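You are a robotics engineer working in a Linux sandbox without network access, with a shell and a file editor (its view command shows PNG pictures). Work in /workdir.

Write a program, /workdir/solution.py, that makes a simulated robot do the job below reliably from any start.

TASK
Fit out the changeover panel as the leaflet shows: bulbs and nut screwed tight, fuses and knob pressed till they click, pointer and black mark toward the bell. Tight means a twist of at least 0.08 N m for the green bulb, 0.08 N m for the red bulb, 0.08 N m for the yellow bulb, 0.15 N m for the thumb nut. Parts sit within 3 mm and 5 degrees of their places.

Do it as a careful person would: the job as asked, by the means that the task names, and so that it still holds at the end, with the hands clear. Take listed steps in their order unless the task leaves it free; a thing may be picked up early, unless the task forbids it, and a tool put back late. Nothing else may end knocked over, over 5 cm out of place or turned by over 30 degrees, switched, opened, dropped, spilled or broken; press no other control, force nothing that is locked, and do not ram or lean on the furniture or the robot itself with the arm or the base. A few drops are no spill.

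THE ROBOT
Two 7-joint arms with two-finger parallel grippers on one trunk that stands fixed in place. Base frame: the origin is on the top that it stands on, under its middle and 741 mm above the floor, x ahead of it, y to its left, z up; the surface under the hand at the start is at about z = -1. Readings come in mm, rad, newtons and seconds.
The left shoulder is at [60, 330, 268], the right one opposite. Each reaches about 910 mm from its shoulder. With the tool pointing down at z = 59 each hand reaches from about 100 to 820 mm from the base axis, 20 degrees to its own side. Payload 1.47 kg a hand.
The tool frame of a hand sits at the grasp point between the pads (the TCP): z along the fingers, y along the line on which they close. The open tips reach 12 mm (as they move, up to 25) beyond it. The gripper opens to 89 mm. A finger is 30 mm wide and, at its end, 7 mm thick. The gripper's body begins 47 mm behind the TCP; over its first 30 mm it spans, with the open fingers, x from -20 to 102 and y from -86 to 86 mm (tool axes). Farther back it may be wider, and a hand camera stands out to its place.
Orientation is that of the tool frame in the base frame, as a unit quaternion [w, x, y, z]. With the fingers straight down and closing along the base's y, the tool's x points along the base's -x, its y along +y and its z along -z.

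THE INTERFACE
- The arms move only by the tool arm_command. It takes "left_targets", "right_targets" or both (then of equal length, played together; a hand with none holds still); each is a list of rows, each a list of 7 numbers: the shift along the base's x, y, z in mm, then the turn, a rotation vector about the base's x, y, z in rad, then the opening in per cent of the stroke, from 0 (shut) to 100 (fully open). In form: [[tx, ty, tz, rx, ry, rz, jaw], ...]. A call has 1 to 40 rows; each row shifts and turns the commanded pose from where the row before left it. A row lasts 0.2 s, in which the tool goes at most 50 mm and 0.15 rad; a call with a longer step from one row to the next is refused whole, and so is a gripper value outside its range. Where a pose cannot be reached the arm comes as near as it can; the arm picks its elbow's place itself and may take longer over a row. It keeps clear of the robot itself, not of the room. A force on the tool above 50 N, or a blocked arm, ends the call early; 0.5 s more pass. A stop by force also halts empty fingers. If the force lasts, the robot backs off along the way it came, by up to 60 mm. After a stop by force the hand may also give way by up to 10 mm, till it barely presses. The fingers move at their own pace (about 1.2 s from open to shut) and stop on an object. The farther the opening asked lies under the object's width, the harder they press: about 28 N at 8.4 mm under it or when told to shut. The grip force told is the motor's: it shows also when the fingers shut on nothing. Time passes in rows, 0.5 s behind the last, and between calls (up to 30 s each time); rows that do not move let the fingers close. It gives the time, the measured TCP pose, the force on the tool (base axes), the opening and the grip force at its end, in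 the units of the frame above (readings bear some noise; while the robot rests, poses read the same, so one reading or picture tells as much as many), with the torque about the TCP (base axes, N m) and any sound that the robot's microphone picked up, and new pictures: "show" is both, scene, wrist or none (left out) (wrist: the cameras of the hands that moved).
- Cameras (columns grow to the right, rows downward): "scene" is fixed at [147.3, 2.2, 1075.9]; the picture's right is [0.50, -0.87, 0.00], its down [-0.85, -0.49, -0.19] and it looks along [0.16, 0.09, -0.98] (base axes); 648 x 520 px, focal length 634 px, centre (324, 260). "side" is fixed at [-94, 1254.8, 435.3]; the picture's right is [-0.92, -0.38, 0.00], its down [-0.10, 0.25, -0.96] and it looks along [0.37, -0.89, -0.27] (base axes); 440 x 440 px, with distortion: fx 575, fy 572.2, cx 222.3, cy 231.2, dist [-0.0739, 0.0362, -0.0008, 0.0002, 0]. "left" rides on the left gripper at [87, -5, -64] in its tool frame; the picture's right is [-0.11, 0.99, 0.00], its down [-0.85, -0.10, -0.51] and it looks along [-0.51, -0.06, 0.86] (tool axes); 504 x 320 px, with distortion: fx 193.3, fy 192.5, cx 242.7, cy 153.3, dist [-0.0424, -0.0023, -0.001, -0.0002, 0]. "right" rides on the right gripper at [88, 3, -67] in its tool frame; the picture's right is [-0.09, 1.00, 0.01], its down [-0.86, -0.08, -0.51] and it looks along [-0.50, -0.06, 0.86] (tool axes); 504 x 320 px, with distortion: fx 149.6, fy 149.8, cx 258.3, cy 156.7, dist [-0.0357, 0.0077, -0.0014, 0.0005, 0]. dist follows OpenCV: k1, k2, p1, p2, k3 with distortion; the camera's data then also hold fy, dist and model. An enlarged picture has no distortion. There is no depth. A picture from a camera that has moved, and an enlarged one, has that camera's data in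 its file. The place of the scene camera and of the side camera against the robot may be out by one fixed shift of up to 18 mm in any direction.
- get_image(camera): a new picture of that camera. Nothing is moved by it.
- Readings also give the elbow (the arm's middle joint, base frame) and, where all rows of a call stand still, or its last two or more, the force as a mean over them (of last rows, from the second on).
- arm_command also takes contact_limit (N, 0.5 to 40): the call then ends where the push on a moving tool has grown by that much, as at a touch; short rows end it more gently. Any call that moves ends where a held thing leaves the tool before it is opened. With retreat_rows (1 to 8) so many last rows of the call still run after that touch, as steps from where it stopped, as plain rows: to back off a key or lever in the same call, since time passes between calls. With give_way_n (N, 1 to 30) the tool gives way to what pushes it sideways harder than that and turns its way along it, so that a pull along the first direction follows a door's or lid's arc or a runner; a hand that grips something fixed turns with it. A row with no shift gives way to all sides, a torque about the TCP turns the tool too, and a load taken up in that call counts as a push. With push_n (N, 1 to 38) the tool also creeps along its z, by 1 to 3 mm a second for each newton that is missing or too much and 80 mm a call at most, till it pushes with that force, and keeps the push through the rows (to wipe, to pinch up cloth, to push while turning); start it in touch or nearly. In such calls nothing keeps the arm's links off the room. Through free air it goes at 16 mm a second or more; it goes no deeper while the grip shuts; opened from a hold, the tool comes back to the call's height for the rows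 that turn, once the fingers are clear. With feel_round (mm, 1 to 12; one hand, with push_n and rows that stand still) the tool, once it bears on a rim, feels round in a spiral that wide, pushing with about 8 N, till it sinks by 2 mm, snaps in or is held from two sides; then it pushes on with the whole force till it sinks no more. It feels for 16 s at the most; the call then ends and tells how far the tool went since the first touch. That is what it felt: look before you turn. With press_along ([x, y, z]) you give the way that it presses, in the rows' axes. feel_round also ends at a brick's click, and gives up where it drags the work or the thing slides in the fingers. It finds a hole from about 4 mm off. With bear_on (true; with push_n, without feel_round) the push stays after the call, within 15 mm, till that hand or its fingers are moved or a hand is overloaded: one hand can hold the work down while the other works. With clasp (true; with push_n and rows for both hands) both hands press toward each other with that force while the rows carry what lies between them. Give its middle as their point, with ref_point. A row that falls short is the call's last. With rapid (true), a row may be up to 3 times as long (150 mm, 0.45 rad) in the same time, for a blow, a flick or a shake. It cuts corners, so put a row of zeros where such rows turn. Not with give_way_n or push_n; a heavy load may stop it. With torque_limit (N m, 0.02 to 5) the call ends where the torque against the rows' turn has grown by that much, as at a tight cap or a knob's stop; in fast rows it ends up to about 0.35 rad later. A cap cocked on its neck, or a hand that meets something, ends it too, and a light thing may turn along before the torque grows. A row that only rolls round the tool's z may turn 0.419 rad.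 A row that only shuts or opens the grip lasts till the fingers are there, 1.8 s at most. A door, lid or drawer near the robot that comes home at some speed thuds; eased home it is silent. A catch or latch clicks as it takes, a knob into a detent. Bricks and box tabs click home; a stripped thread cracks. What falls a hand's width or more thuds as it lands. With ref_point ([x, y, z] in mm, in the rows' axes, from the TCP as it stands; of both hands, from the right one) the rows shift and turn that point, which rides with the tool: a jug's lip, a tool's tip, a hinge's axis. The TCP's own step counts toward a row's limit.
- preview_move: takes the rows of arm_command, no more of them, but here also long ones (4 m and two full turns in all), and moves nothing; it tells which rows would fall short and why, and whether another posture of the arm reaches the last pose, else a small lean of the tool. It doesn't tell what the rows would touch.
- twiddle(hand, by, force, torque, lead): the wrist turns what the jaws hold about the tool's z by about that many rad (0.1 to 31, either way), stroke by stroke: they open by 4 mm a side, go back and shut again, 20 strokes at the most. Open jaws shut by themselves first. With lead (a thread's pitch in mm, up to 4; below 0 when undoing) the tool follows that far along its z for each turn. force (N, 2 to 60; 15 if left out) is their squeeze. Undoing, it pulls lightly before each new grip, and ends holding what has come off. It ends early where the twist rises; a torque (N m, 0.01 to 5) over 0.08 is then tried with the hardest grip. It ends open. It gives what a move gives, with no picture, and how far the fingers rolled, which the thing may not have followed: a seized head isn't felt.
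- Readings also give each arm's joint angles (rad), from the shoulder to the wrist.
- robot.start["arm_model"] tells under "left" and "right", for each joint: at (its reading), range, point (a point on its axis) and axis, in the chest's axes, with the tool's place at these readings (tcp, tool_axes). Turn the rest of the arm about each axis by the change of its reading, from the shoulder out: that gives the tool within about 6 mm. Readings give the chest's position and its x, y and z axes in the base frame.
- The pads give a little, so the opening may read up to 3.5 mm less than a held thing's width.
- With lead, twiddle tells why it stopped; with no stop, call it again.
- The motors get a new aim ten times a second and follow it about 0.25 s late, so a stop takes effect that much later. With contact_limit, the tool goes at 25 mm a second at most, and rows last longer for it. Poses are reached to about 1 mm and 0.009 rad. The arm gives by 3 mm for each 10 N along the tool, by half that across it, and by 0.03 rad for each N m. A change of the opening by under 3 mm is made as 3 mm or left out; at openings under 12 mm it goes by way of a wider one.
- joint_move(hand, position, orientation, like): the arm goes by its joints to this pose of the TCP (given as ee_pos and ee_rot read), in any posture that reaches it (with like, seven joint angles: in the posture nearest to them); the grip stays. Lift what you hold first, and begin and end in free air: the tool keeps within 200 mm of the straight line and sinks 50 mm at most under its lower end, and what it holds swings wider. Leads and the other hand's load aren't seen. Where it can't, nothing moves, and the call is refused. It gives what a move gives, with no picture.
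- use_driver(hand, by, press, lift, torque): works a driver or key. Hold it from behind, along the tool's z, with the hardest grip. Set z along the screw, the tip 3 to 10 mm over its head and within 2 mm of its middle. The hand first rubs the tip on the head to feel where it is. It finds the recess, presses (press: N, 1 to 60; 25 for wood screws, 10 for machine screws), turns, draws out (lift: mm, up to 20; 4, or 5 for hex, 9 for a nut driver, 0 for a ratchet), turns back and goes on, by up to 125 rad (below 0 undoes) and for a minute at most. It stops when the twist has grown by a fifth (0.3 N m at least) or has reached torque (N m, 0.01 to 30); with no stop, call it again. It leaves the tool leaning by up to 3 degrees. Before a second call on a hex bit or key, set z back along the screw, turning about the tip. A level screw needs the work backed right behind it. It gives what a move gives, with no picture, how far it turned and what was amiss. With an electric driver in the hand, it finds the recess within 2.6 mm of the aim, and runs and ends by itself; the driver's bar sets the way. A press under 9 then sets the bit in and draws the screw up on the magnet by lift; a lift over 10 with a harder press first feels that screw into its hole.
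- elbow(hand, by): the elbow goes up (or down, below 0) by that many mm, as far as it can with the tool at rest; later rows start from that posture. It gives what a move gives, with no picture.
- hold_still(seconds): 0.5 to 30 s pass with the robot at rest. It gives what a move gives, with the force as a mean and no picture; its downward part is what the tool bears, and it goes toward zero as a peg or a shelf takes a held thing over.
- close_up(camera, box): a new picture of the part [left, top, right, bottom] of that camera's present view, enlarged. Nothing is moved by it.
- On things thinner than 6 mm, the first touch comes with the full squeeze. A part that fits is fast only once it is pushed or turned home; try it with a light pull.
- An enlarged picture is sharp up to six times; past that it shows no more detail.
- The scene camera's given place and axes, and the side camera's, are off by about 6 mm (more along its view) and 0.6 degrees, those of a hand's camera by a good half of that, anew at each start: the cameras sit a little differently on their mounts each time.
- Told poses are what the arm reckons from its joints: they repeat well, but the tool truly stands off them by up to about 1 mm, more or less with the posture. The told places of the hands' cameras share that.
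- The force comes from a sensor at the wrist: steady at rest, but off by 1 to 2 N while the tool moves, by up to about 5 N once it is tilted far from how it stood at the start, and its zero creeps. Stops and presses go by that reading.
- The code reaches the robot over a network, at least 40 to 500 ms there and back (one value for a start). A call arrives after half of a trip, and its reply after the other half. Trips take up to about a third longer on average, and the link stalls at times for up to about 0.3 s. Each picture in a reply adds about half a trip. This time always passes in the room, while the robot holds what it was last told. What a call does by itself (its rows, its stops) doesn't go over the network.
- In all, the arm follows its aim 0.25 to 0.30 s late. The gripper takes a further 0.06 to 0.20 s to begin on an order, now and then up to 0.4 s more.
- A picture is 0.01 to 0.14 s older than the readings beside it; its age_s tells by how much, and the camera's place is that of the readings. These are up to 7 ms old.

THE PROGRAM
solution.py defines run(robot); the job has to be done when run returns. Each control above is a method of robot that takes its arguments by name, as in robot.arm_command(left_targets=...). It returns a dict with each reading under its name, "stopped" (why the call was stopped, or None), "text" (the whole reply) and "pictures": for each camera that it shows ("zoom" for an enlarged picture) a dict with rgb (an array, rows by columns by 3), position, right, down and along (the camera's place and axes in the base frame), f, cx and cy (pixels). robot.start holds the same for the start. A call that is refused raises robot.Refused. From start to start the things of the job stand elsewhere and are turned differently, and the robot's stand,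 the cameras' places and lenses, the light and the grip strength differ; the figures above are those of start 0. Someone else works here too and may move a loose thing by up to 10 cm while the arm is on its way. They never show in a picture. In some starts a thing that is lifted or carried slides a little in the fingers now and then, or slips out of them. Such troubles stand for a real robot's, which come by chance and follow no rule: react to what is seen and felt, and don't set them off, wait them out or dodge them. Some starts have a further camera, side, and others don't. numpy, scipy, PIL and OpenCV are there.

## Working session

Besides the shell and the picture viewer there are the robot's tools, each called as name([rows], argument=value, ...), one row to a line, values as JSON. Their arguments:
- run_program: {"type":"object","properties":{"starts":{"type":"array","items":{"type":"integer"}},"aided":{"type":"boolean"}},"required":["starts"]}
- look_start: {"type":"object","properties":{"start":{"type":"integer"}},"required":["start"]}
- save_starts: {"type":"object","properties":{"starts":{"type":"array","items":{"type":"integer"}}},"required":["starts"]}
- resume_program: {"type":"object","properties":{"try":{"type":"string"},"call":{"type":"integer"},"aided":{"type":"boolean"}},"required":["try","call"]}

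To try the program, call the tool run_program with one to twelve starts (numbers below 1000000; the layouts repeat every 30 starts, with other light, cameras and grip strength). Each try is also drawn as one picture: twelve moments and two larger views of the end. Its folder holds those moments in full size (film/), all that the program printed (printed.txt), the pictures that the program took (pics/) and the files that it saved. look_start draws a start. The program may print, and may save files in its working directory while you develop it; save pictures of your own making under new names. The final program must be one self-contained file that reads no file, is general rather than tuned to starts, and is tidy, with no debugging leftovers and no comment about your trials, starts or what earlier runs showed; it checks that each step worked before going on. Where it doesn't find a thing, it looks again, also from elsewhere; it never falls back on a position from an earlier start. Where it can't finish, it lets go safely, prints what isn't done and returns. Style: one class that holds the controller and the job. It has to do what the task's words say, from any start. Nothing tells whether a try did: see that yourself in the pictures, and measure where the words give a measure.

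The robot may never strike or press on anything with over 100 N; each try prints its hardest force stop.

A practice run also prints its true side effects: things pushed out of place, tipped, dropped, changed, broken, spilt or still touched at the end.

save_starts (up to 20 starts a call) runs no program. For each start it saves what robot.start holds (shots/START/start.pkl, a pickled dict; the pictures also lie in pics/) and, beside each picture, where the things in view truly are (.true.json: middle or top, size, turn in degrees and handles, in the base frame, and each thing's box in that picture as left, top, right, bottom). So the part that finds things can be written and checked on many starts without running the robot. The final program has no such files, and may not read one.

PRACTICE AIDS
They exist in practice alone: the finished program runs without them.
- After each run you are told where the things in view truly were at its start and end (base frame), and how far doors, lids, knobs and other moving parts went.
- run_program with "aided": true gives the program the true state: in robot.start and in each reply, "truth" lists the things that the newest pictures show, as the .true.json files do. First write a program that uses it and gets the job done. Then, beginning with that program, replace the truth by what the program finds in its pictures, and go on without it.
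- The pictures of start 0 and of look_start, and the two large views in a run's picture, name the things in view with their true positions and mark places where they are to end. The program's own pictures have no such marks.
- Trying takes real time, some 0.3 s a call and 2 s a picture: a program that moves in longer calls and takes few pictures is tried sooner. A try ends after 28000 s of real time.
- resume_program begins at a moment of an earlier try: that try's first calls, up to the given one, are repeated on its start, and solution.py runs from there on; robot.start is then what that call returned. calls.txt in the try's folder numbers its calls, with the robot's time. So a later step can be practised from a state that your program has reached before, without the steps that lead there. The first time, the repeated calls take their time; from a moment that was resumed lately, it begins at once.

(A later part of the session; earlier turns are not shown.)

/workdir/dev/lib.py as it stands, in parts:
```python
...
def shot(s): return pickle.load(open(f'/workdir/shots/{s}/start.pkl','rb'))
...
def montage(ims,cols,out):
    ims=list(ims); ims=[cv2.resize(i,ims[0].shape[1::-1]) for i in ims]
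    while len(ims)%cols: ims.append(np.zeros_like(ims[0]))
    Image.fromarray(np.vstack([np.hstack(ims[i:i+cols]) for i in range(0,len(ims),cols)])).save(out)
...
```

```bash
cd /workdir && cat src/h_work.py
```

```text
    # ------------------------------------------------------------ carrying

    def view_of(self, camera, kind, pose):
        return self.look(camera, apply(pose, SHAPES[kind].points), 12)

    def refit(self, part, views):
        """Refines the pose of a loose part; raises where it does not lie about as it was thought to."""
        model, slips = SHAPES[part.kind], [0 * Z] + ([] if views[1:] else list(lathe((9, 0), sides=6)))
        pose, _ = max((fit_pose(model, shift(*slip) @ part.pose, views, [3, 3, 0.7, 0.008, 0.008, 0.05], FINE)
                       for slip in slips), key=lambda fit: fit[1] - 0.004 * norm((fit[0] - part.pose)[:3, 3]))
        _, match = fit_pose(model, pose, views[-1:], [1, 1, 1, 0, 0, 0], FINE[2:])
        askew, better = max((fit_pose(model, start, views[-1:], [3, 3, 2, 0.2, 0.2, 0.1], (3, 3, *FINE[1:]))
                             for start in lookalikes(part.kind, pose)), key=lambda fit: fit[1])
        LOG("refit", part.kind, match, step_to(part.pose, pose) * [1, 1, 1, 57, 57, 57], better, skew(part.kind, askew, pose))
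        DRAW("refit", views[-1], (part.kind, pose))
        is_askew = better > match + 0.1 and skew(part.kind, askew, pose) > 6
        if match < 0.45 or is_askew or is_mistaken(part, pose, views[-1]):
            self.forget(part)
            raise RuntimeError("it does not lie as it was thought to")
        part.pose = pose

    def pick(self, part, hand, hold):
        """Takes a part up, with a look at it from above, another before the fingers shut, and one after."""
        self.set_jaws(hand, hold.opening)
        self.hover(hand, part.pose @ hold.pose)
        views = [self.view_of(hand, part.kind, part.pose)]
        self.refit(part, views)
        self.glide(hand, above(part.pose @ hold.pose, 40))
        if not self.glide(hand, part.pose @ hold.pose, contact_limit=5):
            raise RuntimeError("the fingers met something on their way down")
        self.refit(part, [*views, self.view_of(hand, part.kind, part.pose)])
        self.glide(hand, part.pose @ hold.pose)
        self.set_jaws(hand, hold.width - 9)
        LOG("gripped", self.width(hand), hold.width, self.state[hand + "_finger_force"], self.force(hand))
        if not -3.5 < self.width(hand) - hold.width < 1.5:
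            raise RuntimeError("the fingers did not shut on it squarely")
        # The pads centre the part and square it up, so only its play along them is left.
        play = step_to(np.eye(4), inverse(part.pose @ hold.pose) @ self.tool(hand)) * [1, 0, 1, 0, 1, 0]
        part.in_hand = inverse(hold.pose @ nudged(np.eye(4), play))
        part.taken_at, part.width = self.tool(hand), self.width(hand)
        self.held[hand] = part
        self.lift(hand, HOVER)
        self.check_hold(hand)

    def is_holding(self, hand):
        """Whether a part is still between the fingers; one that has left them is forgotten."""
        part = self.held[hand]
        if part is not None and self.width(hand) < part.width - 5:
            part.pose, self.held[hand] = self.tool(hand), None
            self.forget(part)
        return self.held[hand] is not None

    def check_hold(self, hand):
        """Looks how the part sits in the fingers now, and says whether that could be made out."""
        if not self.is_holding(hand):
            raise RuntimeError("it slipped out of the fingers")
        part, tool = self.held[hand], self.tool(hand)
        model, believed = SHAPES[part.kind], tool @ part.in_hand
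        sight = tool @ turn(Y, heading((middle_of(part.kind, part.in_hand) - self.mounts[hand][:3, 3])[[2, 0]]))
        view = self.screened(self.view_of(hand, part.kind, believed), part)

        def slide(pose):
            moved = (middle_of(part.kind, pose) - middle_of(part.kind, believed)) @ sight[:3, :3]
            return np.hypot(norm(moved / [1.2, 9, 3.6]), skew(part.kind, pose, believed) / 4)

        pose, match = fit_pose(model, believed, [view], [0.5, 0.3, 0, 0.004, 0.01, 0.004], (1.5, 1, 0.7, 0.5), sight)
        LOG("hold", part.kind, match, step_to(part.in_hand, inverse(tool) @ pose) * [1, 1, 1, 57, 57, 57], self.width(hand))
        if match < 0.8:
            starts = [tool @ shift(x, 0, z) @ turn(Y, tilt) @ part.in_hand
                      for x in (-4, 0, 4) for z in (-4, 0, 4, 8) for tilt in (-10, 0, 10)]
            slid = max((fit_pose(model, start, [view], [3, 0.3, 3, 0.01, 0.15, 0.01], FINE, tool) for start in starts),
                       key=lambda fit: fit[1] - 0.015 * slide(fit[0]))
            LOG("slid?", slid[1], slide(slid[0]), step_to(part.in_hand, inverse(tool) @ slid[0]) * [1, 1, 1, 57, 57, 57], tool[2, :3])
            if slid[1] > match + 0.05 and (slide(slid[0]) > 1 or match < 0.55):
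                pose, match = slid
                LOG("SLID", part.kind, match, step_to(part.in_hand, inverse(tool) @ pose) * [1, 1, 1, 57, 57, 57], self.width(hand))
        DRAW("hold", view, (part.kind, pose))
        if match > 0.45:
            part.pose, part.in_hand = pose, inverse(tool) @ pose
        return match > 0.45

    def let_go(self, hand):
        """Opens the fingers a little and lifts the hand clear."""
        if self.is_holding(hand):
            part, self.held[hand] = self.held[hand], None
            part.pose = self.tool(hand) @ part.in_hand
        self.set_jaws(hand, self.width(hand) + 9)
        self.lift(hand, HOVER)

    def set_down(self, hand, tool):
        """Lowers the held part till it rests, with the tool at about the given pose, and lets it go."""
        self.glide(hand, above(tool, 30), contact_limit=5)
        self.glide(hand, above(tool, -8), 5, contact_limit=3)
        self.let_go(hand)

    def dislodge(self, part):
        """Draws a part that no hand can take toward free room, with shut fingertips pressed lightly on its top."""
        obstacles, points = self.obstacles([part]), apply(part.pose, SHAPES[part.kind].points)
        middle, pulls = middle_of(part.kind, part.pose), lathe((35, 0), sides=12)
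        merit = gaps(obstacles, points + 4 * Z + np.array([pulls / 4, pulls])[:, :, None], 4).min(2).sum(0)
        merit += gaps(obstacles, middle + pulls[:, None] + np.vstack([pulls, 2 * pulls]), 4).mean(1)
        pull = shift(*pulls[np.argmax(merit + self.chance.uniform(0, 0.5, len(pulls)))])
        poses = np.array([shift(*middle[:2], points[:, 2].max()) @ turn(Z, yaw) @ turn(Y, lean) @ DOWN
                          @ shift(12 * np.sign(lean), 0, -tip_reach(0)) for yaw in ANY_WAY for lean in (0, 30, 55)])
        costs = np.array([self.postures(hand, poses, 0, HOVER)[1] + self.postures(hand, pull @ poses, 0)[1]
                          for hand in HANDS]) + 4 * poses[:, 2, 2]
        room = np.minimum(self.hand_room(poses, 0, obstacles), self.hand_room(pull @ poses, 0, obstacles))
        costs += np.where(room > 1.5, self.body_cost(poses, 0, obstacles) + 5 / room, np.inf)
        if costs.min() == np.inf:
            raise RuntimeError("no hand can get at it where it lies")
        hand, pose = HANDS[costs.min(1).argmin()], poses[costs.min(0).argmin()]
        LOG("dislodge", hand, costs.min(), pose[:3, 2:].T, pull[:3, 3])
        self.set_jaws(hand, 0)
        self.hover(hand, pose)
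        self.glide(hand, above(pose, 3), contact_limit=4)
        self.push(hand, 4, self.force(hand))
        self.rows(hand, [np.r_[pull[:3, 3] / 12, 0, 0, 0]] * 12, push_n=4, press_along=[0, 0, -1])
        self.lift(hand, HOVER)
        part.pose = pull @ part.pose

    # ------------------------------------------------------------ fitting

    def sight_panel(self, hand, place):
        """Refines the panel's pose from a look around one of its places; it has moved far only if that is clear."""
        panel, home = self.fixtures["panel"], place.poses[0][:3, 3]
        view = self.screened(self.look(hand, apply(panel, home), 80), "panel")
        near = fit_pose(SHAPES["panel"], panel, [view], [1, 1, 0.5, 0.002, 0.002, 0.006], (2, *FINE[2:]))
        far = fit_pose(SHAPES["panel"], panel, [view], [3, 3, 0.5, 0.002, 0.002, 0.02], (6, *FINE))
        pose, match = far if far[1] > near[1] + 0.08 else near
        LOG("panel", match, apply(pose, home) - apply(panel, home), step_to(panel, pose)[3:] * 57, near[1], far[1])
        DRAW("panel", view, ("panel", pose))
        if match < 0.55:
            raise RuntimeError("the panel no longer lies where it did")
        self.move_panel(shift(*apply(pose, home)[:2], self.table) @ turn(Z, heading(pose[:, 0])) @ shift(*-home[:2], 0))

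    def insert(self, hand, place, rough_goal):
        """Lowers the held part into its place till it rests there, and lets it go."""
        part = self.held[hand]
        self.glide(hand, raised(rough_goal @ inverse(part.in_hand), place.rim + 18))
        for feel in (0, 2, 4):
            if not self.check_hold(hand):
                raise RuntimeError("it has slid too far in the fingers")
            self.sight_panel(hand, place)
            goal = self.home_of(place, rough_goal)
            self.glide(hand, raised(goal @ inverse(part.in_hand), place.rim + 3))
            unloaded = self.force(hand)
            self.sounds = part.sounds = []
            for options in [{}, {"feel_round": feel}][:1 + bool(feel)]:
                self.push(hand, place.push, unloaded, 6 + int(place.rim / 2), **options)
                height = (self.tool(hand) @ part.in_hand - goal)[2, 3]
                LOG("sunk", place.name, step_to(np.eye(4), inverse(goal) @ self.tool(hand) @ part.in_hand) * [1, 1, 1, 57, 57, 57])
                if height < place.rest + min(4, (place.rim - place.rest) / 2) and self.has_followed(hand):
                    part.seat = place
                    if place.clicks:
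                        self.click_home(hand, part, unloaded)
                    self.push(hand, 2, unloaded, 4)
                    self.let_go(hand)
                    return
            self.lift(hand, place.rim + 20 - height, 10)
        raise RuntimeError("it does not go into its place")

    def has_followed(self, hand):
        """Whether the held part has gone down with the hand, as far as its neighbours let it be seen."""
        if not self.is_holding(hand):
            return False
        part = self.held[hand]
        model, pose = SHAPES[part.kind], self.tool(hand) @ part.in_hand
        view = self.screened(self.view_of(hand, part.kind, pose), part)
        _, match = fit_pose(model, pose, [view], [1.5, 1.5, 1, 0.04, 0.04, 0.04], FINE[1:])
        LOG("followed", part.kind, match, step_to(pose, _) * [1, 1, 1, 57, 57, 57], skew(part.kind, pose, _))
        DRAW("followed", view, (part.kind, _))
        return match > 0.4 or len(outline(model, inverse(view.pose) @ pose, view).pixels) < 80

    def home_of(self, place, pose):
        """Of the poses in which a part fits a place, the one that is turned least from the given one."""
        return min(self.fixtures["panel"] @ place.poses, key=lambda home: norm(step_to(home, pose)[3:]))

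    def click_home(self, hand, part, unloaded):
        """Bears down a little harder each time till the part clicks, then eases off."""
        for force in range(14, part.seat.clicks + 2 * min(self.setbacks, 2) + 1, 2):
            if has_clicked(part):
                break
            self.push(hand, force, unloaded, 5)
        for force in (*range(force - 8, 4, -6), 4):
            self.push(hand, force, unloaded, 3)
        part.is_fast = has_clicked(part)

    def come_over(self, place, height):
        """Brings a hand over a place, upright; gives it and its pose with the TCP height above the place."""
        poses = np.array([self.fixtures["panel"] @ place.poses[0] @ shift(0, 0, height) @ turn(Z, yaw) @ DOWN
                          for yaw in (ANY_WAY if place.lead else range(0, 360, 90))])
        crowding = self.body_cost(poses, STROKE / 2, self.obstacles())
        choices = []
        for hand in HANDS:
            postures, costs = self.postures(hand, poses, STROKE, HOVER)
            costs += crowding + 0.15 * norm(postures - self.joints(hand))
            costs += 0.5 * bool(place.lead) * np.abs(postures[:, 6])  # screwing needs room for the wrist to roll
            choices.append(SimpleNamespace(cost=costs.min(), hand=hand, pose=poses[costs.argmin()]))
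        best = min(choices, key=cost_of)
        self.set_jaws(best.hand, 60)
        self.hover(best.hand, best.pose)
        on_panel = inverse(self.fixtures["panel"]) @ best.pose
        self.sight_panel(best.hand, place)
        return best.hand, self.fixtures["panel"] @ on_panel

    def inspect(self, hand, part, height):
        """Looks whether a part sits squarely in its place, height mm above home; raises if not."""
        goal = raised(self.home_of(part.seat, part.pose), height)
        view = self.screened(self.view_of(hand, part.kind, goal), part)
        part.pose, match = fit_pose(SHAPES[part.kind], goal, [view], [0.7, 0.7, 1.5, 0.02, 0.02, 0.1], FINE, goal)
        LOG("inspect", part.seat.name, match, step_to(np.eye(4), inverse(goal) @ part.pose) * [1, 1, 1, 57, 57, 57])
        DRAW("inspect", view, (part.kind, part.pose))
        is_off = norm((part.pose - goal)[:3, 3]) > 3 + height or skew(part.kind, part.pose, goal) > 5 + height
        if match < 0.45 or is_off or is_mistaken(part, part.pose, view):
            if not part.is_fast:
                self.forget(part)
            raise RuntimeError("it does not sit squarely in its place")

    def press(self, hand, part, home):
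        """Presses a part that rests in its place with shut fingers till it clicks."""
        self.set_jaws(hand, 0)
        self.glide(hand, raised(home, part.seat.rim + 5))
        unloaded = self.force(hand)
        self.push(hand, 6, unloaded, 12)
        LOG("touch", (self.tool(hand) - home)[2, 3])
        self.click_home(hand, part, unloaded)
        LOG("pressed", (self.tool(hand) - home)[2, 3])
        self.glide(hand, raised(home, HOVER))
        self.set_jaws(hand, 60)

    def screw(self, hand, part, home):
        """Takes a part that rests in its place from above and turns it till it is tight."""
        place = part.seat
        self.set_jaws(hand, GRIPS[part.kind][0].width + 14)
        self.glide(hand, raised(home, 45))
        if not self.glide(hand, raised(home, place.rest), contact_limit=5):
            raise RuntimeError("the fingers met something on their way down")
        for share in (1, 1, 1, 0.9, 0.8):  # a weak grip slips before the full torque
            self.record(hand, self.robot.twiddle(hand=hand, by=31, torque=share * place.torque, lead=place.lead), None)
            if self.state["stopped"]:
                break
        part.is_fast = "rose to the torque" in self.state["stopped"]
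        LOG("screwed", (self.tool(hand) - home)[2, 3])
        self.lift(hand, HOVER)

    def fasten(self, part, hand=None):
        """Screws or presses home a part that rests in its place, and looks whether it sits there well."""
        place, way = part.seat, GRIPS[part.kind][0]
        is_due = (place.lead or place.clicks) and not part.is_fast
        if is_due or hand is None:
            hand, home = self.come_over(place, way.face[:, 2].min() + tip_reach(way.width) if place.lead
                                        else SHAPES[part.kind].points[:, 2].max() + tip_reach(0))
        if is_due:
            self.inspect(hand, part, place.rest)
            (self.screw if place.lead else self.press)(hand, part, home)
            if not part.is_fast:
                raise RuntimeError("it did not come tight" if place.lead else "it did not click home")
        self.inspect(hand, part, 0.0)

    # ------------------------------------------------------------ the job

    def attempt(self, place):
        """Finds the part for a place, carries it there and fastens it."""
        if self.setbacks or self.lacks(place):
            self.survey()
        for _ in range(8):
            self.seek(place)
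            if self.seated(place):
                return self.fasten(*self.seated(place))
            carry = self.plan(place)
            part, hand = carry.part, carry.hand
            LOG("NOPLAN") if carry.cost == np.inf else LOG("PLAN", place.name, hand, carry.is_last, carry.cost, carry.hold.width, carry.hold.opening, degrees_between((part.pose @ carry.hold.pose)[:3, 2], -Z), part.pose[:3, 3], tilt_of(part.pose), carry.goal[:3, 3], tilt_of(carry.goal))
            if self.setbacks and not part.is_examined:
                self.examine_anew(place, part)
                continue
            if carry.cost == np.inf:
                self.dislodge(part)
                self.examine_anew(place, part)
                continue
            self.pick(part, hand, carry.hold)
            self.hover(hand, carry.goal @ carry.hold.pose)
            if carry.is_last:
                self.insert(hand, place, carry.goal)
                return self.fasten(part, hand)
            self.check_hold(hand)
            self.set_down(hand, carry.goal @ inverse(part.in_hand))
            part.pose = carry.goal
            if part.is_examined or degrees_between(part.pose[2, :3], stances(part.kind)[0][2, :3]) > 5:
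                self.examine_anew(place, part)
        raise RuntimeError("it does not come to lie handily")

    def examine_anew(self, place, part):
        self.forget(part)
        self.examine(place, self.last_seen)

    def recover(self):
        """Puts down what a hand still holds, where it was taken if it can, and lifts the hands off the work."""
        for hand in HANDS:
            if self.is_holding(hand):
                self.lift(hand, 40)
                with contextlib.suppress(RuntimeError, self.robot.Refused):
                    self.hover(hand, self.held[hand].taken_at)
            if self.is_holding(hand):
                lowest = apply(self.aims[hand], self.load_balls(hand)[:, :3])[:, 2].min()
                self.set_down(hand, raised(self.aims[hand], self.table - lowest))
            elif self.hand_room(self.tool(hand)[None], self.width(hand), self.obstacles()) < 30:
                self.let_go(hand)

    def persist(self, name, step, *arguments):
        """Takes a step, and after each setback lets go and takes it again; says whether it worked."""
        self.last_seen, self.leads, self.failed_at = None, [], []
        for self.setbacks in range(TRIES):
            try:
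                SAVE(self)
                if self.setbacks:
                    self.recover()
                step(*arguments)
                return True
            except (RuntimeError, ValueError, LookupError, cv2.error, self.robot.Refused) as setback:
                print(f"{name}: {setback}")
                self.failed_at += self.bound_for
                LOG("SETBACK", name, setback, traceback.format_exc() if isinstance(setback, (ValueError, LookupError, cv2.error)) else "")
        return False

    def prepare(self):
        """Finds the panel, learns how the cameras sit, and takes stock of the table."""
        self.park()
        view = self.overview("scene")
        self.find_leaflet(view)
        seen = self.find_panel(view)
        self.fixtures["panel"] = self.seek_panel() if seen is None else seen
        self.calibrate()
        if seen is not None:
            self.mounts["scene"] = view.pose = self.fixtures["panel"] @ inverse(seen) @ view.pose
        self.find_leaflet(view)
        self.find_clutter(view)
        self.survey(view)

    def review(self):
        """With the hands clear, looks over the finished panel, and closely at any part that is in doubt."""
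        self.park()
        view = self.view_of("scene", "panel", self.fixtures["panel"])
        for part in (part for place in SEATS for part in self.seated(place)):
            part.is_fast = True
            _, match = fit_pose(SHAPES[part.kind], self.home_of(part.seat, part.pose), [self.screened(view, part)],
                                [1.5, 1.5, 0, 0, 0, 0], FINE[1:])
            LOG("review", part.seat.name, match)
            if match < 0.5:
                self.fasten(part)

    def withdraw(self):
        self.recover()
        self.park()

    def work(self):
        """Takes the job's steps in order till one fails, ends with the hands clear and tells what is left."""
        steps = [("finding the panel", self.prepare), *((place.name, self.attempt, place) for place in SEATS),
                 ("the final check", self.review)]
        while steps and self.persist(*steps[0]):
            del steps[0]
        self.persist("clearing the hands", self.withdraw)
        print("Not done: " + ", ".join(step[0] for step in steps) if steps else "The panel is fitted out.")


def run(robot):
    Fitter(robot).work()
```

```bash
cd /workdir && cat > dev/dist.py <<'E'
import glob,json,numpy as np,sys,os
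def truth(s):
    T={}
    for f in glob.glob(f'/workdir/shots/{s}/pics/*.true.json'):
        for t in json.load(open(f))['things']: T[(t['name'],tuple(t['centre']))]=t
    return list(T.values())
S=[int(a) for a in sys.argv[1:]] or sorted(map(int,os.listdir('/workdir/shots')),key=lambda s:(s%30,s))
for s in S:
    T=truth(s); p=[t for t in T if 'panel' in t['name']]; l=[t for t in T if 'leaf' in t['name']]
    parts=[t for t in T if any(k in t['name'] for k in('fuse','cover','gong','knob','nut')) or t['name'].endswith('bulb')]
    d=[min(np.hypot(t['centre'][0]-60,t['centre'][1]-y) for y in(330,-330)) for t in parts]
    odd=[(t['name'].split()[-1],t['tilt'],t['foot_top_z']) for t in parts if t['tilt'] not in (0,90,91,89) and not t['name'].endswith('bulb') and abs(t['tilt']-90)>15 or t['foot_top_z'][0]>p[0]['foot_top_z'][0]+2]
    print(s%30,s,[int(a) for a in p[0]['centre'][:2]],int(p[0]['yaw']),'leaf',l and ([int(a) for a in l[0]['centre'][:2]],int(l[0]['yaw'])),len(parts),'reach %d..%d'%(min(d),max(d)),odd or '')
E
python3 dev/dist.py 20 21 22 23 24 54 84 114 25 26 27 28 58 29 16 46 76; python3 - <<'E'
exec(open('/workdir/dev/lib.py').read())
montage([shot(s)['pictures']['scene']['rgb'] for s in (54,84,114,28,58,20)],3,'/tmp/a.png')
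for s in (28,58):
  for t in truth(s):
    if 'fuse' in t['name'] or 'block' in t['name']: print(s,t)
E
```

```text
20 20 [335, -55] -75 leaf ([647, -80], -75) 10 reach 183..436 
21 21 [419, -221] 99 leaf ([640, -26], -80) 10 reach 160..588 
22 22 [278, 182] -99 leaf ([649, 206], -93) 10 reach 86..479 
23 23 [325, -123] -90 leaf ([611, -117], -87) 10 reach 151..511 
24 24 [618, -900] -147 leaf [] 10 reach 407..1241 
24 54 [246, -128] -12 leaf ([538, -221], -105) 10 reach 133..495 
24 84 [246, -128] -12 leaf ([538, -221], -105) 10 reach 133..495 
24 114 [246, -128] -12 leaf ([538, -221], -105) 10 reach 133..495 
25 25 [385, -133] -75 leaf ([642, -14], -70) 10 reach 192..468 
26 26 [271, -114] -81 leaf ([587, -84], -77) 10 reach 101..449 
27 27 [360, 213] -22 leaf ([660, 73], -100) 10 reach 128..597 
28 28 [238, -66] -174 leaf ([628, -59], -84) 10 reach 99..450 [('fuse', 0, [-2.0, 34.0])]
28 58 [238, -66] -174 leaf ([628, -59], -84) 10 reach 99..450 [('fuse', 0, [1.0, 37.0])]
29 29 [338, -81] -95 leaf ([676, -42], -97) 10 reach 122..550 
16 16 [387, -117] -77 leaf ([640, -99], -75) 10 reach 161..444 [('fuse', 70, [-10.0, 23.0])]
16 46 [387, -117] -77 leaf ([640, -99], -75) 10 reach 161..444 [('fuse', 70, [-13.0, 20.0])]
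16 76 [387, -117] -77 leaf ([640, -99], -75) 10 reach 161..444 [('fuse', 70, [-6.0, 27.0])]
28 {'name': 'porcelain fuse', 'centre': [218.0, 218.0, 16.0], 'size': [22.0, 52.0, 36.0], 'yaw': 97.0, 'tilt': 0, 'foot_top_z': [-2.0, 34.0], 'box': [299, 16, 312, 49]}
28 {'name': 'porcelain fuse', 'centre': [79.0, 110.0, 2.0], 'size': [22.0, 52.0, 36.0], 'yaw': 88.0, 'tilt': 90, 'foot_top_z': [-9.0, 13.0]}
28 {'name': 'porcelain fuse', 'centre': [500.0, 260.0, 2.0], 'size': [22.0, 52.0, 36.0], 'yaw': 17.0, 'tilt': 90, 'foot_top_z': [-9.0, 13.0], 'box': [296, 139, 314, 154]}
28 {'name': 'bulb block', 'centre': [289.0, 146.0, 3.0], 'size': [45.0, 200.0, 24.0], 'yaw': -77.0, 'tilt': 0, 'foot_top_z': [-9.0, 15.0], 'box': [250, 14, 287, 114]}
28 {'name': 'grooved block', 'centre': [293.0, 227.0, 0.0], 'size': [44.0, 210.0, 19.0], 'yaw': -83.0, 'tilt': 0, 'foot_top_z': [-9.0, 10.0], 'box': [292, 13, 317, 116]}
58 {'name': 'porcelain fuse', 'centre': [218.0, 218.0, 19.0], 'size': [22.0, 52.0, 36.0], 'yaw': 97.0, 'tilt': 0, 'foot_top_z': [1.0, 37.0], 'box': [283, 23, 297, 54]}
58 {'name': 'porcelain fuse', 'centre': [79.0, 110.0, 5.0], 'size': [22.0, 52.0, 36.0], 'yaw': 88.0, 'tilt': 90, 'foot_top_z': [-6.0, 16.0]}
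58 {'name': 'porcelain fuse', 'centre': [500.0, 260.0, 5.0], 'size': [22.0, 52.0, 36.0], 'yaw': 17.0, 'tilt': 90, 'foot_top_z': [-6.0, 16.0], 'box': [289, 146, 307, 161]}
58 {'name': 'bulb block', 'centre': [289.0, 146.0, 6.0], 'size': [45.0, 200.0, 24.0], 'yaw': -77.0, 'tilt': 0, 'foot_top_z': [-6.0, 18.0], 'box': [233, 21, 277, 121]}
58 {'name': 'grooved block', 'centre': [293.0, 227.0, 4.0], 'size': [44.0, 210.0, 19.0], 'yaw': -83.0, 'tilt': 0, 'foot_top_z': [-6.0, 13.0], 'box': [276, 21, 303, 123]}
```

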